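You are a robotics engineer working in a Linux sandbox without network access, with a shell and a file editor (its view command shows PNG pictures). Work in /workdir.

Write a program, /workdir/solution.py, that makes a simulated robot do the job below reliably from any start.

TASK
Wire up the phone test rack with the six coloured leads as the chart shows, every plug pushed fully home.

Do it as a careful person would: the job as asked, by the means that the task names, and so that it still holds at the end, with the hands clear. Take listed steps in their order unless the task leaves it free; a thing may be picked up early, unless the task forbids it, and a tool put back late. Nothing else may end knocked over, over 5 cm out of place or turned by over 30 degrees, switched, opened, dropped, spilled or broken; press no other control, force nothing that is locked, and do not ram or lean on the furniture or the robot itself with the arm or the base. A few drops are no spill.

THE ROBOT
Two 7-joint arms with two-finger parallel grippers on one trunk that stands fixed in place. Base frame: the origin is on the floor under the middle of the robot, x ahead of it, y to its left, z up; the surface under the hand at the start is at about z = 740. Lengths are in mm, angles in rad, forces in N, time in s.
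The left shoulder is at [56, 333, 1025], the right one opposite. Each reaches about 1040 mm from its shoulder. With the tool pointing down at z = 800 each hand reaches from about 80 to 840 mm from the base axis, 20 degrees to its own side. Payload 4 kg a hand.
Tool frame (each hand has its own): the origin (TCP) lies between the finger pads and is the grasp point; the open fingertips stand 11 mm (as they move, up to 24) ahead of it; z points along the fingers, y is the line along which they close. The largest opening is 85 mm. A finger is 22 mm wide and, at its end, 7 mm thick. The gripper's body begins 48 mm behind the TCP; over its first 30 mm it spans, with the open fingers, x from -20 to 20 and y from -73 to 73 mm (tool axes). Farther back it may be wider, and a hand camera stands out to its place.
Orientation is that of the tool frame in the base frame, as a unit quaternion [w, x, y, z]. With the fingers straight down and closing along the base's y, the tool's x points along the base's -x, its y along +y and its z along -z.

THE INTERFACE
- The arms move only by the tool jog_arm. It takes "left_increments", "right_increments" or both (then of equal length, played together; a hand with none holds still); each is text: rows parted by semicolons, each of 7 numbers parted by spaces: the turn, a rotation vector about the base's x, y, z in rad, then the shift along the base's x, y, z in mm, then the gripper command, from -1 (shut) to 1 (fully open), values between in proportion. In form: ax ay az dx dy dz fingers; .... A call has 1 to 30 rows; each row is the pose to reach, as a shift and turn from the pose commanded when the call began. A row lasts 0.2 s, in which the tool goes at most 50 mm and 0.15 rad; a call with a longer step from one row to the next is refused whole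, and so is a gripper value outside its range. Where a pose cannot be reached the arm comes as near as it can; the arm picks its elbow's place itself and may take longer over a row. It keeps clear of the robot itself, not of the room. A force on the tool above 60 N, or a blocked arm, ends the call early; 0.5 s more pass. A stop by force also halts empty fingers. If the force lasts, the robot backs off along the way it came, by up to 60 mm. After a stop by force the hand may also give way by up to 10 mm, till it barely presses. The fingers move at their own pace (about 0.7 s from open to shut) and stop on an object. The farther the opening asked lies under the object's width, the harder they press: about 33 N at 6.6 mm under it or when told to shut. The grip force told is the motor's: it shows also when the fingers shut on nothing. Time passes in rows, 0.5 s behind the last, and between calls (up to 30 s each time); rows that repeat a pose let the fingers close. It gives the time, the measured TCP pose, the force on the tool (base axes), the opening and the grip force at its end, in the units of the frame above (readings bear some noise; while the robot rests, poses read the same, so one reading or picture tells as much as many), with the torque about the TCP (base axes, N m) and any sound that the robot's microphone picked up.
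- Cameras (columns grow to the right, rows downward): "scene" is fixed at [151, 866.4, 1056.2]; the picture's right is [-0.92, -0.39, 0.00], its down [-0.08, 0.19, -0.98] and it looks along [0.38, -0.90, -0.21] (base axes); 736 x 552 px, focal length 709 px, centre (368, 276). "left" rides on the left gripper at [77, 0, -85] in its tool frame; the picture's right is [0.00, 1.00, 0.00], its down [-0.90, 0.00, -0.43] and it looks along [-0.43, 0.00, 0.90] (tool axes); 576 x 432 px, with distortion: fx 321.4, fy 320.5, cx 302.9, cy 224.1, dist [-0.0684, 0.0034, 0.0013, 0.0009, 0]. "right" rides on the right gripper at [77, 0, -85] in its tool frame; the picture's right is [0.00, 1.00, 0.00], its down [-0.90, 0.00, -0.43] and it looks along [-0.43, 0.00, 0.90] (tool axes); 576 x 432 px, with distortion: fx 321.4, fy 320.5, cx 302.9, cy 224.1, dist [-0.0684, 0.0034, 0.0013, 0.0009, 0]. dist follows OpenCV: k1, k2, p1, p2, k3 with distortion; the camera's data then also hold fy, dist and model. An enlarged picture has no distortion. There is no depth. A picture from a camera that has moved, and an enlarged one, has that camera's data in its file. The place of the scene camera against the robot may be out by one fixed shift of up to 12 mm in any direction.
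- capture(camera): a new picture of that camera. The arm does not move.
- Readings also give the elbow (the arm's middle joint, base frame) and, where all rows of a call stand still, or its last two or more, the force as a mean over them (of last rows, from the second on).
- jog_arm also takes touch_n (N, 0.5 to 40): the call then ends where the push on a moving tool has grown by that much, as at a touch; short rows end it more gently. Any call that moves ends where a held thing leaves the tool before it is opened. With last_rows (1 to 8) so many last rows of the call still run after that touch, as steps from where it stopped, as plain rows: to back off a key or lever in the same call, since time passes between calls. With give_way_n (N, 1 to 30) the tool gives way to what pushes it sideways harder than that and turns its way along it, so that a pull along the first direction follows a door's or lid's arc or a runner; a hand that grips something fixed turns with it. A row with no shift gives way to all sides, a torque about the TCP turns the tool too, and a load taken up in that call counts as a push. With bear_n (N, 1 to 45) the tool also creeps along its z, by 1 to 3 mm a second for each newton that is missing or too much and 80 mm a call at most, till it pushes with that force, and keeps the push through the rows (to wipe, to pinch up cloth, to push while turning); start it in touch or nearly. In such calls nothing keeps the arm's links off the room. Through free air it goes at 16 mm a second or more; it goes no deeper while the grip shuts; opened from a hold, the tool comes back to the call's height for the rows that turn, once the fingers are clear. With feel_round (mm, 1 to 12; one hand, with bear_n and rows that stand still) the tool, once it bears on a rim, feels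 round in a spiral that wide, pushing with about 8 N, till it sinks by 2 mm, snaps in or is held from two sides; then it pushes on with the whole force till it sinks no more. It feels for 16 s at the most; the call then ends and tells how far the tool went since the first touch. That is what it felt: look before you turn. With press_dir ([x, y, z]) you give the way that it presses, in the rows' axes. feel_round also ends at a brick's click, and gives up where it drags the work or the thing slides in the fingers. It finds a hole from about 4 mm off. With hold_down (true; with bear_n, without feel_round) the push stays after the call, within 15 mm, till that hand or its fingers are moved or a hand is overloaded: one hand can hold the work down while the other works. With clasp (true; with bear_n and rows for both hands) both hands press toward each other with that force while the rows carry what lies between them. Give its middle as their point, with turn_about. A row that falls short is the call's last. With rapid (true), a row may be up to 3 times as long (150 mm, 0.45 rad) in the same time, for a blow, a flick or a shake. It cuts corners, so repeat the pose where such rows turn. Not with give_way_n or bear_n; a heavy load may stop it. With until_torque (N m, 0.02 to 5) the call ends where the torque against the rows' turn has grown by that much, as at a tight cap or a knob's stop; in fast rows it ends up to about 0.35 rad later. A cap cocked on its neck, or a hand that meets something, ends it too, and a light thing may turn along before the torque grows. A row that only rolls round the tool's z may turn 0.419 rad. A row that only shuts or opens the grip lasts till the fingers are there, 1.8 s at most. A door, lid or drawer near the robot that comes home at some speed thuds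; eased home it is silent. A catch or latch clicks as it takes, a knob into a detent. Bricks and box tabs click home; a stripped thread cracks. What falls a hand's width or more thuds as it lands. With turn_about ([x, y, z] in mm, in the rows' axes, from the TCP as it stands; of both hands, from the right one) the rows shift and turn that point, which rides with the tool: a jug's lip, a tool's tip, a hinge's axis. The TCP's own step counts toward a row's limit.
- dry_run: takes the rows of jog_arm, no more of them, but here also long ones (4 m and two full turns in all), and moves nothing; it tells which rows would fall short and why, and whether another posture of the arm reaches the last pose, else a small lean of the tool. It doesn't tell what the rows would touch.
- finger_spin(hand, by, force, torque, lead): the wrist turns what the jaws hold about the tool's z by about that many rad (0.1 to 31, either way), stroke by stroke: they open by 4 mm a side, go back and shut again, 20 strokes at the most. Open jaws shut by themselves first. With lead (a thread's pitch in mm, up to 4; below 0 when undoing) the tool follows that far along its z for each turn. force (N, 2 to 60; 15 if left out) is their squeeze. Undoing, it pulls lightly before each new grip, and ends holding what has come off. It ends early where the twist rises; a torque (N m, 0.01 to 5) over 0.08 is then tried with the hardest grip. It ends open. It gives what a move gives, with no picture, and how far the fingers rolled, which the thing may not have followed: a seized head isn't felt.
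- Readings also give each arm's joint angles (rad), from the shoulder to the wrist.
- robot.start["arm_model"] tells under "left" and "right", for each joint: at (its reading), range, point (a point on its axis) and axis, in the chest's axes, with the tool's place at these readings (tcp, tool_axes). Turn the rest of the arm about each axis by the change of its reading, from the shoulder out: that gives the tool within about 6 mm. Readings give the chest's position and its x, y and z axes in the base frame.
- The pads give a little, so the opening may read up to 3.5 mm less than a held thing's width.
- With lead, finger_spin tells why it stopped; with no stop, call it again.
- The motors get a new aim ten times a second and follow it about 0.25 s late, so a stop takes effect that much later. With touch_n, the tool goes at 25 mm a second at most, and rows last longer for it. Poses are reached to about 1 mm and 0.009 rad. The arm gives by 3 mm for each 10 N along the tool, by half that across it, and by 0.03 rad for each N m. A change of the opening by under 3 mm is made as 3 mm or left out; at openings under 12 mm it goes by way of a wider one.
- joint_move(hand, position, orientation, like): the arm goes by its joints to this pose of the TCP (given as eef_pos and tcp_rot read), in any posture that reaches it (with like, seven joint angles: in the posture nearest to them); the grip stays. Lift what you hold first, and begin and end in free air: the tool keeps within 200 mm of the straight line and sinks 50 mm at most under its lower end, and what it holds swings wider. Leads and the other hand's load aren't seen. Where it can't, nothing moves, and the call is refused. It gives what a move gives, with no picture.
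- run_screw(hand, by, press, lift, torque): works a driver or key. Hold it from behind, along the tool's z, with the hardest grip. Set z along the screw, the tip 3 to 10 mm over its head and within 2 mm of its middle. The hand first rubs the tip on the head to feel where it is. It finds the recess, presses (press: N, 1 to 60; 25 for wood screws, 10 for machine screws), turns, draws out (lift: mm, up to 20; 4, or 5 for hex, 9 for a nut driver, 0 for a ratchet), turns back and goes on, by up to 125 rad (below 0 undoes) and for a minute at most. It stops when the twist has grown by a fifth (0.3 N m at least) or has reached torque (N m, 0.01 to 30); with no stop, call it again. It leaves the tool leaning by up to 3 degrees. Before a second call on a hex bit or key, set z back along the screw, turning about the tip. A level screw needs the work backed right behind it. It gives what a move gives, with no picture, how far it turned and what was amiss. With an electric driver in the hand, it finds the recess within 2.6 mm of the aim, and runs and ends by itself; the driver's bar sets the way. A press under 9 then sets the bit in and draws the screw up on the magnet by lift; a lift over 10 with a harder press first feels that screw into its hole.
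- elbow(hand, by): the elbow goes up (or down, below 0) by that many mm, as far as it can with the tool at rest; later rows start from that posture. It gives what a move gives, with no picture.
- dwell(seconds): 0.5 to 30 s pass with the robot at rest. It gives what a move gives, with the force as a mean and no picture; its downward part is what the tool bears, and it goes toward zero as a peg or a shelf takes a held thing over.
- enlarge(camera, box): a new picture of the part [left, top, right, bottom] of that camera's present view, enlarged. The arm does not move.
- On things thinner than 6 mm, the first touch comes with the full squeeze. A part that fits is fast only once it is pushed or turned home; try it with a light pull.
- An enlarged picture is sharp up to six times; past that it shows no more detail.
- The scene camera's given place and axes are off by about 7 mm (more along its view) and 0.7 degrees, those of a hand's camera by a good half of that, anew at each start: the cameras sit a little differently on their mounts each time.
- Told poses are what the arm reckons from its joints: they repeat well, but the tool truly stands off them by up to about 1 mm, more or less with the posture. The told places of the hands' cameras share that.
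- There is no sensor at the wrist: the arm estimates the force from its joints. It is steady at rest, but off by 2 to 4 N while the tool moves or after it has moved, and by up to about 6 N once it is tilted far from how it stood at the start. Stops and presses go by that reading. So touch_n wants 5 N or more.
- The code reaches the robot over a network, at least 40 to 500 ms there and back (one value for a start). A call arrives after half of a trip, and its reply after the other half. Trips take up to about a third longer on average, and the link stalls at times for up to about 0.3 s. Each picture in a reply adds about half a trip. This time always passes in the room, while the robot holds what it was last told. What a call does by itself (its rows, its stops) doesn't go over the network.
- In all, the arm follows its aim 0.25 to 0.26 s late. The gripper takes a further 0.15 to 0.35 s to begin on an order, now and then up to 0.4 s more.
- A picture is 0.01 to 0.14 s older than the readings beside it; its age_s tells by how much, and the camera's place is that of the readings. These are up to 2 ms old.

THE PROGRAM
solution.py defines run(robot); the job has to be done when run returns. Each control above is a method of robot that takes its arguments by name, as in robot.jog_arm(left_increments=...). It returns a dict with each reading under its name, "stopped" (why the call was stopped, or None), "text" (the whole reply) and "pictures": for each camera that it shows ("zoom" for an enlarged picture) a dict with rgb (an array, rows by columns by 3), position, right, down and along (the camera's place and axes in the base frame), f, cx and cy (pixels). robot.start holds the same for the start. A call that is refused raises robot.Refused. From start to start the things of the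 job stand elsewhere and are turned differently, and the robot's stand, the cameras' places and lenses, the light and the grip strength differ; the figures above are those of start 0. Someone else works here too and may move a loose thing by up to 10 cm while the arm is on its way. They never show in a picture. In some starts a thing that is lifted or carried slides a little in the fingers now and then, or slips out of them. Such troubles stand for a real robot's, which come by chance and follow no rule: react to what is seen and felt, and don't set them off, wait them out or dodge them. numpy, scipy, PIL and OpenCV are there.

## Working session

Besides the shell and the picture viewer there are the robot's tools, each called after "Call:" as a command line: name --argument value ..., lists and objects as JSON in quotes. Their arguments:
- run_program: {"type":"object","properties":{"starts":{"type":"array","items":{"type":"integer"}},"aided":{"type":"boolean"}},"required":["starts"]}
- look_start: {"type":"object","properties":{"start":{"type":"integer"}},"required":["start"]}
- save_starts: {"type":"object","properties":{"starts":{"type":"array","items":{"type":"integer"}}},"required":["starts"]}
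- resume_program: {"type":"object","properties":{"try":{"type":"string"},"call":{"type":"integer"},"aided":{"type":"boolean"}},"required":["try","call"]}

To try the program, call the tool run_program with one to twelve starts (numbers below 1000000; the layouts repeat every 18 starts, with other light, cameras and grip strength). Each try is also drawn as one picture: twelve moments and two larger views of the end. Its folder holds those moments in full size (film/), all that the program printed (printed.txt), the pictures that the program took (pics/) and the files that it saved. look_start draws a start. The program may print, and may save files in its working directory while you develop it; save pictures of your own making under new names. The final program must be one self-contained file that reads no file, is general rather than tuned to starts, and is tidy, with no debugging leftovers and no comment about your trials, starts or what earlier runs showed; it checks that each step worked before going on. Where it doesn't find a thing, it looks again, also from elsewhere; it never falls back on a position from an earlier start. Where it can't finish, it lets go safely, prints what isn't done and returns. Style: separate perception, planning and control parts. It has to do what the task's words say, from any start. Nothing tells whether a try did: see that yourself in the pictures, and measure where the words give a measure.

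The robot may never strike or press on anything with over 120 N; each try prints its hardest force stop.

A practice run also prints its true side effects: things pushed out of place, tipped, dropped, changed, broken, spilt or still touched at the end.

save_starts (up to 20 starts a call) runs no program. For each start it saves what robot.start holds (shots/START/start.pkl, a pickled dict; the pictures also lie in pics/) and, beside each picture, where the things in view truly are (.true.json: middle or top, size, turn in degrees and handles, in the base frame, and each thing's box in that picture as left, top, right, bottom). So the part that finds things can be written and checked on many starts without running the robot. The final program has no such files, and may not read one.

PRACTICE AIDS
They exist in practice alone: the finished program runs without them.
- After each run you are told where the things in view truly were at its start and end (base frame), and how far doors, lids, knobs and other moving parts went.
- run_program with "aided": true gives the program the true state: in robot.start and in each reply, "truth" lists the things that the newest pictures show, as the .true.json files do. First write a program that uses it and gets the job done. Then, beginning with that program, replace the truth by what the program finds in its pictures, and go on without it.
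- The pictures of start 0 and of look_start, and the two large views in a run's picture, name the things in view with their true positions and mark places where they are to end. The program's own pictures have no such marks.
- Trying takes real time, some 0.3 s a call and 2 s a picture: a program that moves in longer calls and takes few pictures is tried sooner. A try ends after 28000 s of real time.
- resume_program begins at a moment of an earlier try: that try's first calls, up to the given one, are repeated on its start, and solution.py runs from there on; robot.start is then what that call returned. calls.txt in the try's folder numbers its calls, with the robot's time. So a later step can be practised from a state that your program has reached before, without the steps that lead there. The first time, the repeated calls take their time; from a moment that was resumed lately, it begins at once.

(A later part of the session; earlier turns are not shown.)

```bash
cd /workdir && cat src/r_job.py
```

```text
# ======================================================================================
# The job
# ======================================================================================

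SURVEY_SPOTS = {"left": (70, 270), "right": (-90, -290)}
SEARCH_SPOTS = (0, 130, -130, 260, -260, 400, -400)
CHECK_GROUPS = (("supply",), ("blue phone", "red phone"), ("hub 12 V", "hub 1", "hub 2"),
                ("hub 3", "meter in"), ("meter out", "jig USB"), ("jig audio", "speaker"))
HOME_GAP = 2.0      # a plug whose body shows farther than this from the device's face isn't home


class Job:
    """Keeps track of the leads and works through the chart."""

    def __init__(self, robot):
        self.rig = Rig(robot)
        self.hand = None
        self.loose = []
        self.plugged = set()
        self.setbacks = dict.fromkeys(SOCKETS, 0)
        self.misses = dict.fromkeys(SOCKETS, 0)
        self.bad_places = {name: [] for name in SOCKETS}
        self.hemmed_in = set()      # sockets whose plug had something in the fingers' way

    def use(self, name):
        """Makes this hand the working one; the other waits out of the way."""
        if self.hand is not None and self.hand.name != name:
            park(self.hand)
        self.hand = self.rig.hands[name]
        return self.hand

    def use_hand_for(self, *alongs):
        return self.use(hand_for(self.hand.rack, *alongs))

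    def prepare(self):
        """Finds the rack and calibrates both hands against it. Returns whether it did."""
        hands = list(self.rig.hands.values())
        rack = locate_rack(hands)
        if rack is None:
            return False
        for hand in hands:
            hand.rack = rack
            set_posture(hand)
            park(hand)
        return any(self.survey(aside) for aside in (0, 22, -22, 40))

    def survey(self, aside):
        """Calibrates each hand and looks over its half of the bench. Returns whether they agree on the rack."""
        for name, spots in SURVEY_SPOTS.items():
            if not calibrate(self.use(name), aside):
                return False
            for along in spots:
                self.scan(-115, along, 200)
        left, right = self.rig.hands.values()
        return np.linalg.norm(left.rack.p - right.rack.p) < 4.0

    def scan(self, back, along, half_width=170):
        """Looks down on a place and notes the loose plugs that show there. A plug that is missed at the edge of
        the picture is kept in mind until a look from right above."""
        view = look_down(self.hand, [back, along, -SOCKET_HEIGHT], half_width)
        scan = Scan(view, self.hand.rack, obstacles(self.plugged))
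        keep(scan.view, "survey")  #dbg
        for plug in filter(scan.shows, self.loose):
            plug.match = 0.0
        self.loose = [plug for plug in self.loose if plug.match or np.linalg.norm(plug.middle[:2] - (back, along)) > 75]
        lying = set(CHART) - hanging_colours(self.plugged)
        for colour in {socket_colour(name) for name in SOCKETS if name not in self.plugged}:
            for plug in scan.plugs(colour):
                cords = scan.cords(lying - {colour}, besides=plug)
                plug.crowded = bool(scan.cover(cords, plug.pose(landing_points(plug.kind))) > 0.04)
                self.forget(plug)
                self.loose.append(plug)
        return scan

    def forget(self, plug):
        self.loose = [other for other in self.loose if np.linalg.norm(other.middle - plug.middle) > 12]

    def choose(self):
        """The next plug, its socket and a scan from above it, or None."""
        for looks in range(6):
            step = next_step(self.loose, self.plugged, self.setbacks)
            if step is None:
                return None
            plug, socket = step
            hand = self.use_hand_for(plug.middle[1], SOCKETS[socket][0])
            scan = self.scan(min(plug.middle[0], -60), plug.middle[1])
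            steps = [next_step(self.loose, self.plugged, self.setbacks)] if looks < 2 else pairings(self.loose, self.plugged)
            for other, socket in filter(None, steps):
                if (other.colour == plug.colour and np.linalg.norm(other.middle - plug.middle) < 30 and scan.shows(other)
                        and (looks >= 2 or hand_for(hand.rack, other.middle[1], SOCKETS[socket][0]) == hand.name)):
                    return other, socket, scan
        return None

    def search(self):
        """Looks all over the bench for the plugs of open sockets. Returns whether there is one to work on."""
        wanted = [SOCKETS[name][0] for name in SOCKETS if name not in self.plugged and self.setbacks[name] < MOST_SETBACKS]
        for back in (-80, -190) if wanted else ():
            for along in sorted(SEARCH_SPOTS, key=lambda along: np.abs(np.subtract(wanted, along)).min()):
                self.use_hand_for(along)
                self.scan(back, along)
                if next_step(self.loose, self.plugged, self.setbacks):
                    return True
        return False

    def work_on(self, plug, socket, scan):
        """One try at getting a plug into its socket, or else to a better place on the bench."""
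        hand = self.hand
        say(plug.colour, socket, round(plug.match, 2), plug.crowded, desc(plug.pose), self.rig.readings["time_s"], hand.name[0])  #dbg
        too_soon = buries(plug, socket, [other for other, _ in pairings(self.loose, self.plugged)]) and not self.setbacks[socket]
        approach = plan_approach(hand, scan, plug, self.plugged, None if too_soon else socket)
        say(" ", approach)  #dbg
        tug = plan_tug(hand, scan, plug, self.plugged) if approach is None or socket in self.hemmed_in else None
        self.hemmed_in.discard(socket)
        if tug:
            self.draw_out(scan, plug, socket, *tug)
        elif approach:
            self.pick_up(scan, plug, socket, approach)

    def pick_up(self, scan, plug, socket, approach):
        """Takes a plug by its body and, if the grasp will do, goes on to the socket."""
        hand = self.hand
        seen = look_closely(hand, plug) if hover(hand, plug, approach) else None
        if seen and seen.kind != plug.kind:
            socket = other_end(socket)
        if seen is None or socket in self.plugged:
            rise(hand)
            return
        held, landed = take(hand, seen, approach)
        if landed > 1.8 or not holds(hand, seen.kind):
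            self.bad_places[socket].append(seen.middle)
            approach.direct = False
        if not 6 < hand.opening < seen.kind.width + JAW_SLACK - 1:
            if landed > 4:
                self.hemmed_in.add(socket)
            hand.grip(seen.kind.width + JAW_SLACK)
            withdraw(hand, approach)
        elif not approach.direct:
            self.put_aside(scan, seen, held, socket, 14.0)
        else:
            withdraw(hand, approach)
            self.plug_in(scan, seen, held, socket)

    def plug_in(self, scan, plug, held, socket):
        """Puts the held plug into the socket, or else back on the bench; plug tells how it lay."""
        hand = self.hand
        presented = holds(hand, plug.kind) and present(hand, held, socket)
        if presented and insert(hand, *presented, plug.kind, feel=self.misses[socket] > 0):
            let_go(hand, plug.kind)
            self.forget(plug)
            if self.rig.snapped:
                self.plugged.add(socket)
            else:
                self.check([socket], doubted=True)
            return
        self.misses[socket] += bool(presented)
        back_off(hand)
        if hand.opening > 1:
            self.put_aside(scan, plug, held, socket, CARRY_HEIGHT)

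    def draw_out(self, scan, plug, socket, stretch, approach):
        """Draws a plug that the fingers can't get at into the open by a stretch of its cord."""
        hand = self.hand
        say(" * TUG", stretch.middle.round(), approach.lean, approach.turned, approach.offset)  #dbg
        if not hover(hand, stretch, approach):
            rise(hand)
            return
        take(hand, stretch, approach)
        if 1 < hand.opening < 7.5:
            self.bad_places[socket].append(plug.middle)
            self.put_aside(scan, plug, hand.pose.inverse() @ hand.rack @ plug.pose, socket, 8.0)
        else:
            hand.grip(CORD.width + JAW_SLACK)
            withdraw(hand, approach)

    def put_aside(self, scan, plug, held, socket, lift):
        """Lays the held plug down where it is easy to take; plug tells how it lay."""
        grasp = plug.pose @ held.inverse()
        rest = plan_rest(self.hand, scan, plug, grasp, socket, self.plugged, self.bad_places[socket]) or plug.pose
        say(" aside", desc(rest))  #dbg
        lay_down(self.hand, held, plug.kind, rest, lift)
        self.forget(plug)
        self.loose.append(Plug(plug.colour, plug.kind, rest))

    def check(self, names, doubted=False):
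        """Looks at neighbouring sockets from above, pushes home what stands out or is doubted,
        and notes which are plugged."""
        places = [SOCKETS[name][0] for name in names]
        hand = self.use_hand_for(*places)
        for pushes_left in (2, 1, 0):
            view = look_down(hand, [-22, np.mean(places), 0], np.ptp(places) * 0.6 + 50)
            seated = {name: find_seated(view, hand.rack, name, name in self.plugged) for name in names}
            standing = {name: plug for name, plug in seated.items() if plug and (doubted or plug.pose.p[0] < -HOME_GAP)}
            if not standing or not pushes_left:
                break
            for name, plug in standing.items():
                push_from_behind(hand, name, max(0.0, -plug.pose.p[0]))
            doubted = False
        self.plugged -= set(names)
        self.plugged |= {name for name, plug in seated.items() if plug and name not in standing}

    def wire(self):
        """Works till a last look at all sockets finds every plug home, or nothing more can be done."""
        checked = False
        for _ in range(80):
            step = self.choose()
            if step:
                self.work_on(*step)
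                self.setbacks[step[1]] += step[1] not in self.plugged
                checked = False
            elif not checked:
                for names in CHECK_GROUPS:
                    self.check(names)
                checked = True
            elif not self.search():
                return


def run(robot):
    job = Job(robot)
    try:
        if job.prepare():
            job.wire()
        else:
            print("The rack could not be located.")
    except robot.Refused as refusal:
        print("A move was refused:", refusal)
    for hand in job.rig.hands.values():
        if hand.rack is not None:
            hand.grip(max(hand.asked_opening, 30.0))
            rise(hand)
            park(hand)
    missing = [f"{socket_colour(name)} lead in {name}" for name in SOCKETS if name not in job.plugged]
    print("Not done: " + ", ".join(missing) if missing else "All twelve plugs are home.")
```

```bash
cd /workdir && cat src/m_planning.py src/b_model.py
```

```text
# ======================================================================================
# Planning (all in the rack's frame)
# ======================================================================================

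GRIP_POINT = -13.5      # where along a plug the fingertips' middle goes
JAW_SLACK = 5.0         # how much wider than a plug the fingers come down
TIP_CLEARANCE = 0.8
PUSH_SAG = 0.05         # the hand loses this much of its lean under a firm push
MOST_SETBACKS = 10      # tries at one socket before it is given up


def hand_for(rack, *alongs):
    """The hand for work at these places along the rack: the nearer one, unless the other waits there."""
    if max(alongs) > 130 or min(alongs) < -130:
        return "left" if np.mean(alongs) > 0 else "right"
    return "left" if rack([0, np.mean(alongs), 0])[1] > 0 else "right"


def grasp_for(plug, lean, turned=False):
    """The tool's pose for taking a plug off the bench; turned, the hand faces the plug's cord."""
    axes = tool_axes(heading(plug.pose.yaw + np.pi * turned), lean)
    tip = plug.pose([GRIP_POINT, 0, 0])
    lifted = max(0.0, tip[2] + SOCKET_HEIGHT - plug.kind.height / 2 - 1.5)
    tip[2] = TIP_CLEARANCE + FINGER_WIDTH / 2 * abs(np.sin(lean)) + lifted - SOCKET_HEIGHT
    return Pose(tip - fingertip_reach(plug.kind.width) * axes[:, 2], axes)


def seated_boxes(name):
    along, half = SOCKETS[name][0], socket_kind(name).width / 2
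    return [((-BODY_LENGTH, along - half, -6), (0, along + half, 6)), ((SLEEVE_END - 10, along - 4, -6), (0, along + 4, 4))]


def obstacles(plugged):
    """Boxes (low and high corner) that the gripper must not meet: the devices and the plugs in them."""
    return np.array(rack_boxes() + [box for name in plugged for box in seated_boxes(name)], float)


def room(points, boxes):
    """For each set of points, the least distance to any of the boxes."""
    points = points[..., None, :]
    gaps = np.maximum(np.maximum(boxes[:, 0] - points, points - boxes[:, 1]), 0)
    return np.linalg.norm(gaps, axis=-1).min(axis=(-1, -2))


def facing_of(tool):
    return np.arctan2(-tool.R[0, 1], tool.R[1, 1])


def within_reach(hand, tool):
    """Whether the arm takes this pose at ease and stays off the wall to the rack's right."""
    wrist = tool([0, 0, -WRIST_SETBACK])
    stretch = np.linalg.norm(hand.rack(wrist) - SHOULDERS[hand.name])
    return 255 < stretch < 685 and abs(facing_of(tool)) < 1.9 and wrist[1] > -450


def plan_look_down(hand, place):
    """The tool's pose for a picture of a place from as nearly straight above as the arm reaches."""
    for lean, back in ((-0.25, 0), (-0.12, 35), (0.0, 70)):
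        axes = tool_axes(np.eye(3), lean)
        tool = Pose(np.array([place[0] - back, place[1], 236]) - axes @ hand.camera_seat.p, axes)
        if within_reach(hand, tool):
            break
    return tool


def can_push(tool, kind):
    """Whether the gripper stays off the devices in this pose, also as it sags under the push."""
    sagged = tool.nudged([0, 0, 0, 0, PUSH_SAG, 0])
    return room(sagged(gripper_points(kind.width)), np.array(rack_boxes(), float)) > 0.5


def tail_of(name):
    return np.array([SLEEVE_END, SOCKETS[name][0]])


def hanging_colours(plugged):
    return {socket_colour(name) for name in plugged}


def landing_points(kind):
    """Where, beside a plug on the bench (its frame), a cord would get under the fingertips."""
    beside = kind.width / 2 + np.arange(2.0, JAW_SLACK / 2 + FINGER_THICKNESS + 1, 1.5)
    return block(np.arange(-26, -4, 2), np.r_[-beside, beside], [2 - kind.height / 2])


def shaft_points(kind):
    """The space above a plug (its frame) in which a hanging cord would get between the fingers."""
    half = (kind.width + JAW_SLACK) / 2 + FINGER_THICKNESS
    return block(np.arange(-34, 9, 3), np.linspace(-half, half, 11), [8, 25, 42])


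@dataclass(eq=False)
class Approach:
    """How to take a plug: come down at an offset from it, so as to push hanging cords aside on the way to it."""
    lean: float
    turned: bool
    offset: np.ndarray
    direct: bool        # whether the plug can go into its socket from this grasp


def plan_approach(hand, scan, plug, plugged, socket=None):
    """The best way to take a plug, if possible one that leads straight into the socket, or None."""
    boxes, points = obstacles(plugged), gripper_points(plug.kind.width + JAW_SLACK)
    offsets = block(np.arange(-48, 49, 4), np.arange(-48, 49, 4), [0])
    cords = scan.cords(hanging_colours(plugged), besides=plug)
    costs = 3000 * scan.cover(cords, plug.pose(shaft_points(plug.kind)) + offsets[:, None]) + np.linalg.norm(offsets, axis=1)
    offsets = offsets[np.argsort(costs)[:120]]
    grasps = [(lean, turned, False) for lean in (0.0, 0.15, -0.15, 0.3, -0.3, 0.45, -0.45, 0.6) for turned in (False, True)]
    if socket:
        home = Plug(plug.colour, plug.kind, Pose(socket_place(socket), np.eye(3)))
        grasps = [(lean, False, True) for lean in (LEAN, 0.22, 0.38, 0.15, 0.08)
                  if can_push(grasp_for(home, lean), plug.kind)] + grasps
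    for lean, turned, direct in grasps:
        grasp = grasp_for(plug, lean, turned)
        if not within_reach(hand, grasp) or room(grasp(points), boxes) < 3:
            continue
        for offset in offsets:
            path = [offset * share + UP * 12 for share in (0.33, 0.67, 1)] + [offset + UP * height for height in (25, 40, 55)]
            if within_reach(hand, grasp.shifted(offset)) and room(grasp(points) + np.array(path)[:, None], boxes).min() > 3:
                return Approach(lean, turned, offset, direct)
    return None


def plan_tug(hand, scan, plug, plugged):
    """A stretch of a plug's cord by which to draw the plug out of a tight place, with the way to it, or None."""
    others = scan.cords(set(CHART) - {plug.colour}, besides=plug)
    for pose in list(scan.follow_cord(plug))[1::2]:
        stretch = Plug(plug.colour, CORD, Pose(pose([-GRIP_POINT, 0, 0]) * [1, 1, 0] + UP * (CORD_RADIUS - SOCKET_HEIGHT), pose.R))
        under, beside = (stretch.pose(block(np.arange(-26, 0, 2), across, [0])) for across in (range(-9, 10), (-9, -6, 6, 9)))
        if scan.cover(others, under) < 0.02 and scan.cover(scan.layers[plug.colour], beside) < 0.1:
            approach = plan_approach(hand, scan, stretch, plugged)
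            if approach:
                return stretch, approach
    return None


@cache
def blocking_sockets(plug):
    """The sockets in which a plug would bar the fingers' way down to this one."""
    points = grasp_for(plug, LEAN)(gripper_points(plug.kind.width + JAW_SLACK))
    way = np.vstack([points + UP * height for height in (0, 20, 40)])
    return {name for name in SOCKETS if room(way, np.array(seated_boxes(name), float)) < 5}


def overhangs(socket, middles):
    """Whether the cord from this socket would hang over plugs with their middles at these places."""
    return (np.abs(middles[..., 1] - SOCKETS[socket][0]) < 35) & (middles[..., 0] > -140)


def plan_rest(hand, scan, plug, grasp, socket, plugged, avoid):
    """A pose on the bench, clear of cords and easy to take from, in which to lay down a plug that the tool holds
    as in grasp. The way there crosses no hanging cord if it can, and it keeps away from the places in avoid."""
    boxes, points = obstacles(plugged), gripper_points(plug.kind.width + 12)
    facing = facing_of(grasp)
    yaw = plug.pose.yaw + np.clip(facing - plug.pose.yaw, -1.5, 1.5) - facing
    middles = block(np.arange(-190, -70, 7), plug.middle[1] + np.arange(-112, 113, 7), [plug.kind.height / 2 - SOCKET_HEIGHT])
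    lying = Pose(np.zeros(3), heading(yaw)) @ PLUG_MIDDLE.inverse()
    wanted = block(np.arange(-38, 18, 3), np.arange(-21, 22, 3), [0, 20])
    costs = 3000 * scan.cover(scan.cords(CHART, besides=plug) + ~scan.seen * np.float32(0.1), lying(wanted) + middles[:, None])
    costs += np.linalg.norm(middles - plug.middle, axis=1) + 0.5 * np.maximum(-130 - middles[:, 0], 0)
    tip = grasp([0, 0, fingertip_reach(plug.kind.width)])
    ways = middles + lying(plug.pose.inverse()(tip)) - tip
    fingers = tip + block((-11, 0, 11), (-14, -7, 0, 7, 14), (15, 40))
    swept = np.concatenate([fingers + share * ways[:, None] for share in np.linspace(0.1, 1, 10)], axis=1)
    costs += 150 * np.linalg.norm(ways, axis=1) * scan.cover(scan.cords(hanging_colours(plugged), besides=plug), swept)
    costs += sum(4 * overhangs(name, middles) for name in SOCKETS if name != socket)
    costs += sum(200 * (np.linalg.norm(middles[:, :2] - place[:2], axis=1) < 20) for place in avoid)
    for name in set(CHART[plug.colour]) & set(plugged):
        costs += 1000 * (np.linalg.norm(middles[:, :2] - tail_of(name), axis=1) > 260)
    for middle in middles[np.argsort(costs)[:150]]:
        rest = Plug(plug.colour, plug.kind, lying.shifted(middle))
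        goal = rest.pose @ plug.pose.inverse() @ grasp
        tools = [goal] + [grasp_for(rest, 0.22)] * int(abs(yaw) < 1)
        way = np.array([between(grasp, goal, share)(gripper_points(plug.kind.width)) + UP * 8 for share in np.arange(0.1, 1, 0.1)])
        if all(within_reach(hand, tool) and room(tool(points), boxes) > 6 for tool in tools) and room(way, boxes).min() > 1:
            return rest.pose
    return None


def pairings(loose, plugged):
    """Each loose plug with the open socket that it belongs in. Where both ends are alike, left goes to left."""
    for colour, ends in CHART.items():
        for kind in dict.fromkeys(socket_kind(name) for name in ends):
            sockets = [name for name in ends if name not in plugged and socket_kind(name) == kind]
            plugs = sorted((plug for plug in loose if plug.colour == colour and plug.kind == kind), key=lambda plug: -plug.match)
            yield from zip(sorted(plugs[:len(sockets)], key=lambda plug: -plug.middle[1]), sockets)


def buries(plug, socket, loose):
    """How many other loose plugs would be out of the fingers' reach once this plug is in the socket."""
    return sum(socket in blocking_sockets(other) for other in loose if other is not plug)


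def next_step(loose, plugged, setbacks):
    """The plug and socket to do next, or None: from right to left, unless that would bury another plug."""
    pairs = list(pairings(loose, plugged))
    waiting = [plug for plug, _ in pairs]

    def cost(pair):
        plug, socket = pair
        overhung = sum(overhangs(socket, other.middle) for other in waiting if other is not plug)
        order = 0.6 * (len(CHART) - list(CHART).index(plug.colour)) + 0.1 * (socket == CHART[plug.colour][0])
        return order + 20 * buries(plug, socket, waiting) + 2 * overhung + 8 * plug.crowded + 1.5 * setbacks[socket]

    return min((pair for pair in pairs if setbacks[pair[1]] < MOST_SETBACKS), key=cost, default=None)

# Rack frame: the origin lies in the devices' common front plane, at the height of the sockets;
# x goes into the devices, y to the left, z up.
BENCH_Z = 740.0
BENCH_FRONT = -289.0
SOCKET_HEIGHT = 45.0
DEVICES = {  # left edge, right edge, depth, top
    "supply": (382, 309, 122, 49), "blue phone": (293, 220, 143, 8), "red phone": (203, 130, 143, 8),
    "hub": (111, -72, 90, 27), "meter": (-86, -178, 78, 51), "jig": (-193, -292, 120, 24),
    "speaker": (-307, -386, 80, 90),
}
SOCKETS = {  # place along the rack, kind of plug
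    "supply": (345.3, "barrel"), "blue phone": (255.2, "slim"), "red phone": (165.2, "slim"),
    "hub 12 V": (89.2, "barrel"), "hub 1": (43.1, "wide"), "hub 2": (-2.0, "wide"), "hub 3": (-47.1, "wide"),
    "meter in": (-108.1, "slim"), "meter out": (-154.1, "wide"), "jig USB": (-217.0, "slim"),
    "jig audio": (-265.0, "jack"), "speaker": (-344.8, "jack"),
}
CHART = {
    "black": ("supply", "hub 12 V"), "blue": ("blue phone", "hub 1"), "red": ("red phone", "hub 2"),
    "white": ("hub 3", "meter in"), "yellow": ("meter out", "jig USB"), "green": ("jig audio", "speaker"),
}


@dataclass(frozen=True)
class Kind:
    """A kind of plug. Plug frame: origin on the axis at the body's front, x towards the metal nose."""
    width: float
    height: float
    round: bool
    nose: tuple      # length, width and height of the metal part
    mouth: tuple     # inner width and height of its socket's rim


KINDS = {
    "wide": Kind(16.0, 9.2, False, (9.0, 12.0, 4.5), (13.3, 5.8)),
    "slim": Kind(12.5, 8.3, False, (7.0, 8.4, 3.0), (9.7, 3.7)),
    "barrel": Kind(11.0, 11.0, True, (9.0, 5.5, 5.5), (6.7, 6.7)),
    "jack": Kind(9.0, 9.0, True, (13.0, 3.5, 3.5), (4.6, 4.6)),
}
CORD = Kind(9.0, 3.6, True, (0, 0, 0), (0, 0))      # a stretch of cord, with room for its bends
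RIM_WIDTH = 0.6
BODY_LENGTH = 24.0
SLEEVE_END = -33.0      # the tapered sleeve runs from the body's back to here
CORD_RADIUS = 1.8


def rack_boxes():
    """The low and high corners of the devices and of the plate that they stand on."""
    boxes = [((0, right, -SOCKET_HEIGHT), (depth, left, top)) for left, right, depth, top in DEVICES.values()]
    return boxes + [((-3, -420, -SOCKET_HEIGHT), (200, 420, 6 - SOCKET_HEIGHT))]


def socket_place(name):
    return np.array([0.0, SOCKETS[name][0], 0.0])


def socket_colour(name):
    return next(colour for colour, ends in CHART.items() if name in ends)


def other_end(name):
    return next(other for other in CHART[socket_colour(name)] if other != name)


def socket_kind(name):
    return KINDS[SOCKETS[name][1]]


def ring(x, radius):
    angles = np.linspace(0, 2 * np.pi, 32, endpoint=False)
    return np.column_stack([np.full(32, x), radius * np.cos(angles), radius * np.sin(angles)])


@cache
def plug_parts(kind):
    """Corner points of a plug's convex parts: its body, its sleeve and the first of its cord."""
    edge = 1.2 if kind.round else 1.7
    if kind.round:
        radius = kind.width / 2
        body = np.vstack([ring(0, radius)] + [ring(edge - BODY_LENGTH - edge * np.sin(a), radius - edge + edge * np.cos(a))
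                                              for a in np.linspace(0, np.pi / 2, 4)])
    else:
        ball = np.vstack([ring(edge * np.sin(a), edge * np.cos(a))[::2] for a in np.linspace(-np.pi / 2, np.pi / 2, 9)])
        half = np.array([BODY_LENGTH, kind.width, kind.height]) / 2
        body = ball + np.where(ball >= 0, 1, -1) * (half - edge) - [half[0], 0, 0]
    sleeve = np.vstack([ring(-BODY_LENGTH, 3.3), ring(SLEEVE_END, 2.4)])
    cord = np.vstack([ring(SLEEVE_END + 1, CORD_RADIUS + 0.3), ring(SLEEVE_END - 12, CORD_RADIUS + 1.5)])
    return body, sleeve, cord


# The gripper, in the tool frame.
FULL_OPENING = 85.0
FINGER_WIDTH = 22.0
FINGER_THICKNESS = 6.5
WRIST_SETBACK = 310.0
LEAN = 0.30      # the hand leans back from the rack by this much
SHOULDERS = {"left": (56.0, 333.0, 1025.0), "right": (56.0, -333.0, 1025.0)}


def fingertip_reach(opening):
    """How far the fingertips stand ahead of the TCP; the linkage swings them forward as they shut."""
    return np.interp(opening, [0, 14, 30, 50, 70, 85], [24.1, 24.0, 23.3, 20.8, 16.2, 11.0])


def finger_corner(side, opening):
    """The outer corner of a finger's rounded tip, as it shows in the hand camera."""
    return np.array([FINGER_WIDTH / 2, side * (opening / 2 + FINGER_THICKNESS), fingertip_reach(opening) - 2.9])


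def tool_axes(axes, lean):
    """The tool's axes for a hand that faces along the given axes and leans back."""
    return axes @ rot([0, -lean, 0]) @ np.diag([-1.0, 1.0, -1.0])


@cache
def gripper_points(opening):
    """Points on the gripper's outside, from the fingertips to the wrist, with the camera."""
    tip, gap = fingertip_reach(opening), opening / 2
    sections = np.array([(tip, 11, gap + 7), (tip - 22, 11, gap + 7), (tip - 25, 11, gap + 16), (tip - 38, 19, gap + 24),
                         (-48, 20, 52 + gap / 2), (-78, 20, 52 + gap / 2), (-90, 42, 48), (-200, 48, 48)])[::-1]
    points = [[sx * np.interp(z, *sections[:, :2].T), sy * np.interp(z, *sections[:, ::2].T), z]
              for z in np.r_[np.arange(tip, -90, -5.0), np.arange(-90, -200, -12.0)]
              for sx in (-1, 0, 1) for sy in (-1, -0.5, 0.5, 1)]
    return np.array(points + [[x, y, z] for x in (50, 100) for y in (-25, 25) for z in (-70, -115)])
```

```bash
cd /workdir && cat src/p_control.py
```

```text
# ======================================================================================
# Control
# ======================================================================================

class Rig:
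    """The robot, its latest readings and its two hands."""

    def __init__(self, robot):
        self.robot = robot
        self.readings = robot.start
        self.snapped = False
        self.hands = {name: Hand(self, name) for name in ("left", "right")}

    def call(self, control, **arguments):
        self.readings = getattr(self.robot, control)(**arguments)
        self.snapped |= "snap" in str(self.readings.get("heard"))
        trace(self, control, arguments)  #dbg
        if self.readings.get("heard") or (self.readings["stopped"] and "as was asked" not in self.readings["stopped"]): say("  !", self.readings.get("heard"), str(self.readings["stopped"])[:150])  #dbg
        return self.readings


class Hand:
    """One arm with its gripper and camera."""

    def __init__(self, rig, name):
        self.rig, self.name = rig, name
        self.asked_opening = FULL_OPENING
        self.mount = np.zeros(6)
        self.rack = None
        self.lens = View(rig.robot.start["pictures"][name])
        self.camera_seat = self.pose.inverse() @ self.lens.told

    def reading(self, key):
        return np.array(self.rig.readings[f"{self.name}_{key}"], float)

    @property
    def pose(self):
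        w, x, y, z = self.reading("tcp_rot")
        return Pose(self.reading("eef_pos"), Rotation.from_quat([x, y, z, w]).as_matrix())

    @property
    def opening(self):
        return float(self.reading("grip_width"))

    def play(self, rows, **options):
        """Plays rows of (turn, shift) with the opening last asked."""
        fingers = np.clip(2 * self.asked_opening / FULL_OPENING - 1, -1, 1)
        text = ";".join(" ".join(f"{value:.4f}" for value in (*row, fingers)) for row in rows)
        return self.rig.call("jog_arm", **{self.name + "_increments": text}, **options)

    def move(self, *path, step=35.0, opening=None, **options):
        """Goes through the poses on straight lines. Returns why it didn't get there, or None."""
        if opening is not None:
            self.asked_opening = opening
        poses, last = [], self.pose
        for goal in path:
            shift, turn = goal.p - last.p, rotvec(goal.R @ last.R.T)
            count = int(max(1, np.ceil(np.linalg.norm(shift) / step), np.ceil(np.linalg.norm(turn) / 0.1)))
            poses += [between(last, goal, k / count) for k in range(1, count + 1)]
            last = goal
        if "touch_n" not in options:
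            poses.append(last)
        for first in range(0, len(poses), 30):
            start = self.pose
            rows = [np.r_[rotvec(pose.R @ start.R.T), pose.p - start.p] for pose in poses[first:first + 30]]
            stopped = self.play(rows, **options)["stopped"]
            if stopped:
                return stopped
        return "fell short" if np.linalg.norm(self.pose.p - last.p) > 8 else None

    def grip(self, opening):
        self.asked_opening = opening
        self.play([np.zeros(6)] * 3)

    def look(self, points=None):
        """A picture from this hand, enlarged to the part that shows the given points."""
        width, height = self.lens.rgb.shape[1::-1]
        low, high = np.zeros(2), np.array([width, height], float)
        if points is not None:
            uv = self.lens.project(np.reshape(points, (-1, 3)), (self.pose @ self.camera_seat).nudged(self.mount))
            half = high * np.clip((np.ptp(uv, axis=0) / high).max(), 1 / 6, 1) / 2
            middle = np.clip((uv.min(axis=0) + uv.max(axis=0)) / 2, half, high - half)
            low, high = middle - half, middle + half
        reply = self.rig.robot.enlarge(camera=self.name, box=[int(round(value)) for value in (*low, *high)])
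        view = View(reply["pictures"]["zoom"], self.mount)
        view.tool, view.opening = view.told @ self.camera_seat.inverse(), self.opening
        view.hand = self  #dbg
        return view

    def go(self, place, lean=LEAN, yaw=0.0, **options):
        """Takes the TCP straight to a place in the rack's frame."""
        return self.move(self.rack @ Pose(np.array(place, float), tool_axes(heading(yaw), lean)), **options)


PARKING = {"left": 345.0, "right": -320.0}
CALIBRATION_SPOTS = {"left": (45.0, 300.0), "right": (-100.0, -290.0)}


def set_posture(hand):
    """Turns the wrist over while it is stretched out, so that the hand can turn far both ways with the elbow up."""
    x, y, z, w = Rotation.from_matrix(tool_axes(np.eye(3), 0.7)).as_quat()
    place = [510.0, float(np.copysign(280, SHOULDERS[hand.name][1])), 1015.0]
    for wrist in ([0.6, 0.27, 2.4], [0.6 - np.pi, -0.27, 2.4 - np.pi]):
        with suppress(hand.rig.robot.Refused):
            hand.rig.call("joint_move", hand=hand.name, position=place, orientation=[w, x, y, z],
                          like=[-0.3, 0.05, -0.5, 2.2, *wrist])


def tuck_elbow(hand):
    """Raises an elbow that has swung out beyond the rack's end."""
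    if abs(hand.rack.inverse()(hand.reading("elbow"))[1]) > max(440, abs(hand.rack.inverse()(SHOULDERS[hand.name])[1]) + 50):
        with suppress(hand.rig.robot.Refused):
            hand.rig.call("elbow", hand=hand.name, by=60)


def park(hand):
    hand.go([0, PARKING[hand.name], 170], lean=0.0)


def locate_rack(hands):
    """The rack's rough pose from the first pictures, else from further ones, or None."""
    views = [hand.lens for hand in hands]
    for side, lean in ((200, 0.3), (260, 0.6), (160, 0.0)):
        rack = find_rack(views)
        if rack is not None:
            return rack
        for hand in reversed(hands):
            hand.move(Pose(np.array([470, np.copysign(side, SHOULDERS[hand.name][1]), 1060]), tool_axes(np.eye(3), lean)))
            views.append(hand.look())
    return find_rack(views)


def sight_fingertips(hand, along):
    """Sightings of the fingertips that held against two different backgrounds, or none."""
    earlier = []
    hand.go([-85, along, 110], opening=50.0)
    for back, shift in ((-85, 0), (-85, 17), (-110, -25), (-140, 0), (-85, -40), (-170, 30), (-200, 0)):
        hand.go([back, along + shift, 20])
        view = hand.look(hand.pose([finger_corner(side, 76.0) + [0, 0, 5] for side in (-1, 1)]))
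        corners = find_finger_corners(view)
        if corners is None:
            continue
        if any(all(np.linalg.norm(corners[side] - other[side]) < 2 for side in corners) for other in earlier):
            return [(view, uv, finger_corner(side, view.opening), False) for side, uv in corners.items()]
        earlier.append(corners)
    return []


def calibrate(hand, aside):
    """Finds how the hand's camera sits and where this arm reckons the rack to be. Returns whether it did.
    aside shifts the places that it looks from."""
    inner, outer = np.add(CALIBRATION_SPOTS[hand.name], aside)
    sightings = sight_fingertips(hand, inner)
    if not sightings:
        return False
    hand.asked_opening = FULL_OPENING
    reach, sockets_seen = (25, 30), 0
    for back, along, up, half in ((-110, inner, 110, 110), (-45, inner, 65, 80), (-45, outer, 65, 85)):
        hand.go([back, along, up])
        view = hand.look(hand.rack([[0, along - half, 0], [0, along + half, 0]]))
        for name in SOCKETS:
            place = find_socket(view, hand.rack, name, socket_place(name), reach)
            if place is not None:
                sightings.append((view, view.project(hand.rack(place)), socket_place(name), True))
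                sockets_seen += 1
        hand.mount, hand.rack, miss = fit_mount_and_rack(sightings, hand.rack, hand.mount)
        if sockets_seen >= 2:
            reach = (8, 8)
    say(hand.name, "calibrated", len(sightings), round(miss, 2), hand.rack.p, hand.mount[:3])  #dbg
    return sockets_seen >= 5 and miss < 1.0


def look_down(hand, place, half_width):
    """A picture from above a place (rack frame)."""
    hand.move(hand.rack @ plan_look_down(hand, place), opening=FULL_OPENING)
    return hand.look(hand.rack([np.add(place, [0, side * half_width, 0]) for side in (-1, 1)]))


CARRY_HEIGHT = 85.0     # of a carried plug above the bench: clear of the cords that hang from the rack
SNAG_FORCE = 12.0       # moves among the cords stop at this force


def surroundings(pose):
    """Points that frame a plug of this pose for a close picture."""
    return pose([[x, y, 0] for x in (-42, 16) for y in (-24, 24)])


def rise(hand):
    """Lifts the hand straight up till the fingertips are clear of all cords."""
    tip = hand.pose([0, 0, fingertip_reach(hand.opening)])
    hand.move(hand.pose.shifted(UP * max(0.0, BENCH_Z + CARRY_HEIGHT - tip[2])), step=20)


def hover(hand, plug, approach):
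    """Goes to where the approach to a plug begins. Returns whether it got there."""
    pose = hand.rack @ grasp_for(plug, approach.lean, approach.turned).shifted(approach.offset + UP * 62)
    if hand.move(pose.shifted(UP * 45), opening=45.0):
        return False
    tuck_elbow(hand)
    return not hand.move(pose)


def look_closely(hand, plug):
    """Measures a plug on the bench under the hand. Returns it, or None if it isn't there."""
    thought = hand.rack @ plug.pose
    view = hand.look(surroundings(thought))
    seen = max((fit_plug(view, Plug(plug.colour, socket_kind(name), thought), LYING) for name in CHART[plug.colour]),
               key=lambda plug: plug.match)
    keep(view, "near", seen)  #dbg
    say(" near", round(seen.match, 2), desc(thought.inverse() @ seen.pose))  #dbg
    seen.pose = hand.rack.inverse() @ seen.pose
    return seen if seen.match > 0.4 else None


def take(hand, plug, approach):
    """Comes down on a plug and shuts the fingers. Returns the plug's pose in the tool's frame and how far above
    the planned height the fingertips landed."""
    grasp = hand.rack @ grasp_for(plug, approach.lean, approach.turned)
    over, offset = grasp.shifted(UP * (plug.kind.height + 2)), hand.rack.R @ approach.offset
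    hand.grip(plug.kind.width + JAW_SLACK)
    if not hand.move(over.shifted(offset), over, step=12, touch_n=SNAG_FORCE):
        hand.move(over)
        hand.move(grasp, step=4, touch_n=6)
        if plug.kind == CORD and hand.pose.p[2] - grasp.p[2] < 3:      # a cord is caught only right on the bench
            hand.move(grasp.shifted(-TIP_CLEARANCE * UP))
        hand.grip(0.0)
    held = hand.pose.inverse() @ hand.rack @ plug.pose
    square = grasp.inverse() @ hand.rack @ Pose(plug.pose.p, heading(plug.pose.yaw, plug.pose.pitch))
    say(" take", hand.opening, hand.pose.p - grasp.p, hand.reading("ft_force"), hand.reading("joint angles"), hand.reading("elbow") - hand.rack.p)  #dbg
    return Pose(held.p * [1, 0, 1], square.R), hand.pose.p[2] - grasp.p[2]


def holds(hand, kind):
    return abs(hand.opening - kind.width) < 1.5


def withdraw(hand, approach):
    """Lifts the hand from the bench the way it came."""
    low = hand.pose.shifted(UP * 10)
    if approach.offset.any():
        hand.move(low, low.shifted(hand.rack.R @ approach.offset), step=12, touch_n=SNAG_FORCE)
    rise(hand)


def lay_down(hand, held, kind, rest, lift):
    """Carries a held plug to a pose on the bench, lift above it, and lets it go; short of it, if something snags."""
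    goal = (hand.rack @ rest @ held.inverse()).shifted(UP * 1.0)
    start = hand.pose.shifted(UP * max(0.0, goal.p[2] + lift - hand.pose.p[2]))
    if hand.move(start, goal.shifted(UP * lift), step=15, touch_n=SNAG_FORCE):
        hand.move(between(hand.pose, start, 0.3), step=10)
        goal = hand.pose.shifted(UP * (goal.p[2] - hand.pose.p[2]))
    hand.move(goal.shifted(UP * 8), step=15, touch_n=SNAG_FORCE)
    hand.move(goal, step=4, touch_n=6)
    hand.grip(kind.width + 10)
    rise(hand)


def present(hand, held, name):
    """Brings a held plug before its socket and measures both in one picture. Returns the plug's pose in the
    tool's frame and the socket's pose, or None if the plug is gone from the fingers or has slid too far."""
    colour, kind, place = socket_colour(name), socket_kind(name), socket_place(name)
    before = hand.rack @ Pose(place + [-36, 0, 0], np.eye(3)) @ held.inverse()
    above = before.shifted(UP * (CARRY_HEIGHT - SOCKET_HEIGHT))
    if hand.move(above, step=20) or hand.move(before, step=5, touch_n=SNAG_FORCE) or not holds(hand, kind):
        return None
    hand.move(before)
    thought = hand.pose @ held
    view = hand.look(np.vstack([surroundings(thought), hand.rack(place + [0, 0, 10])]))
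    seen = fit_plug(view, Plug(colour, kind, thought), GRIPPED, gripped=True)
    keep(view, "held", seen)  #dbg
    found = find_socket(view, hand.rack, name, place, (3, 3))
    say(" held", round(seen.match, 2), desc(thought.inverse() @ seen.pose), hand.opening, "socket", None if found is None else found - place)  #dbg
    if seen.match > 0.45:
        held = view.tool.inverse() @ seen.pose
    socket = Pose(place if found is None else found, np.eye(3))
    return (held, hand.rack @ socket) if can_push(socket @ held.inverse(), kind) else None


PUSH_STEPS = (17, 21, 25, 29, 33, 38, 45)
SIDE_YIELD = 0.1        # mm by which a push gives way to each newton from the side


class Push:
    """A straight push into the rack. The arm sags under load, which would jam a plug, so each step also sets the
    hand back on its line: the tool's pose, free along the socket's axis, in which the plug stands straight."""

    def __init__(self, hand, line):
        self.hand, self.line, self.inward = hand, line, hand.rack.R[:, 0]
        self.tip = np.array([0, 0, fingertip_reach(hand.opening)])
        self.corrections = np.zeros(6)

    @property
    def travel(self):
        """How far the fingertips are past their place in the line's pose."""
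        return (self.hand.pose(self.tip) - self.line(self.tip)) @ self.inward

    def bear(self, force, row, **options):
        self.corrections += row
        self.hand.play([row] * 4, bear_n=force, press_dir=self.inward.tolist(), **options)
        say("  push", force, self.hand.rig.snapped, round(self.travel, 1), self.hand.rack.R.T @ (self.hand.pose(self.tip) - self.line(self.tip)), np.degrees(rotvec(self.hand.pose.R @ self.line.R.T)), self.hand.reading("ft_force"))  #dbg

    def press(self, force):
        pose = self.hand.pose
        turn = rotvec(self.line.R @ pose.R.T)
        astray = self.line(self.tip) - pose(self.tip) + SIDE_YIELD * self.hand.reading("ft_force")
        shift = astray - self.inward * (astray @ self.inward) - np.cross(turn, pose.R @ self.tip)
        self.bear(force, np.r_[turn, shift])

    def ease(self):
        self.bear(3, -self.corrections)

    def drive_home(self):
        """Pushes harder step by step till the plug has snapped in and bottomed, or the fingers slide,
        then takes the load off."""
        for force in PUSH_STEPS:
            if self.travel > 3.0 or self.hand.rig.snapped and (self.travel > 0.2 or force > 25):
                break
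            self.press(force)
        self.ease()


def insert(hand, held, socket, kind, feel):
    """Sets a held plug into its socket and pushes it home; with feel, it feels for the mouth if it meets the rim.
    Returns whether the plug's nose went in."""
    def tool_at(gap):
        return socket.nudged([-gap, 0, 0, 0, 0, 0]) @ held.inverse()

    def entered():
        return hand.rig.snapped or push.travel + kind.nose[0] > 1.1

    hand.rig.snapped = False
    push = Push(hand, tool_at(0.0))
    hand.move(tool_at(kind.nose[0] + 6), step=12)
    hand.move(tool_at(kind.nose[0] + 3))
    say("  before", desc(socket.inverse() @ hand.pose @ held))  #dbg
    hand.move(tool_at(0.0), step=2, touch_n=8)
    say("  touch", desc(socket.inverse() @ hand.pose @ held), round(push.travel + kind.nose[0], 1))  #dbg
    push.press(12)
    if not entered() and push.travel + kind.nose[0] > -2.0:
        push.press(16)
        if feel and not entered():
            push.bear(14, np.zeros(6), feel_round=2.5)
            astray = (socket.inverse() @ hand.pose @ held).p * [0, 1, 1]
            if np.linalg.norm(astray) > 3.5 and not hand.rig.snapped:
                return False
            socket = socket.nudged([*astray, 0, 0, 0])
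            push = Push(hand, tool_at(0.0))
    if not entered():
        push.ease()
        return False
    push.drive_home()
    return True


def back_off(hand):
    hand.move(hand.pose.shifted(-22 * hand.rack.R[:, 0]), step=10)
    rise(hand)


def let_go(hand, kind):
    hand.grip(kind.width + 12)
    hand.move(hand.pose.shifted(-2 * hand.rack.R[:, 0] + UP * 20), step=10)
    rise(hand)


def push_from_behind(hand, name, gap):
    """Shuts the fingers round the sleeve of a plug that stands out by gap, and pushes on the back of its body."""
    axes = tool_axes(np.eye(3), 0.0)
    tip = socket_place(name) + [-BODY_LENGTH - FINGER_WIDTH / 2, 0, -8]
    line = hand.rack @ Pose(tip - fingertip_reach(6.0) * axes[:, 2], axes)
    grasp = line.shifted(-(gap + 1.5) * hand.rack.R[:, 0])
    hand.move(grasp.shifted(UP * 90), grasp.shifted(UP * 25), opening=16.0)
    if not hand.move(grasp, step=4, touch_n=8):
        hand.grip(0.0)
        hand.rig.snapped = False
        push = Push(hand, line)
        push.press(12)
        push.drive_home()
    let_go(hand, socket_kind(name))
```

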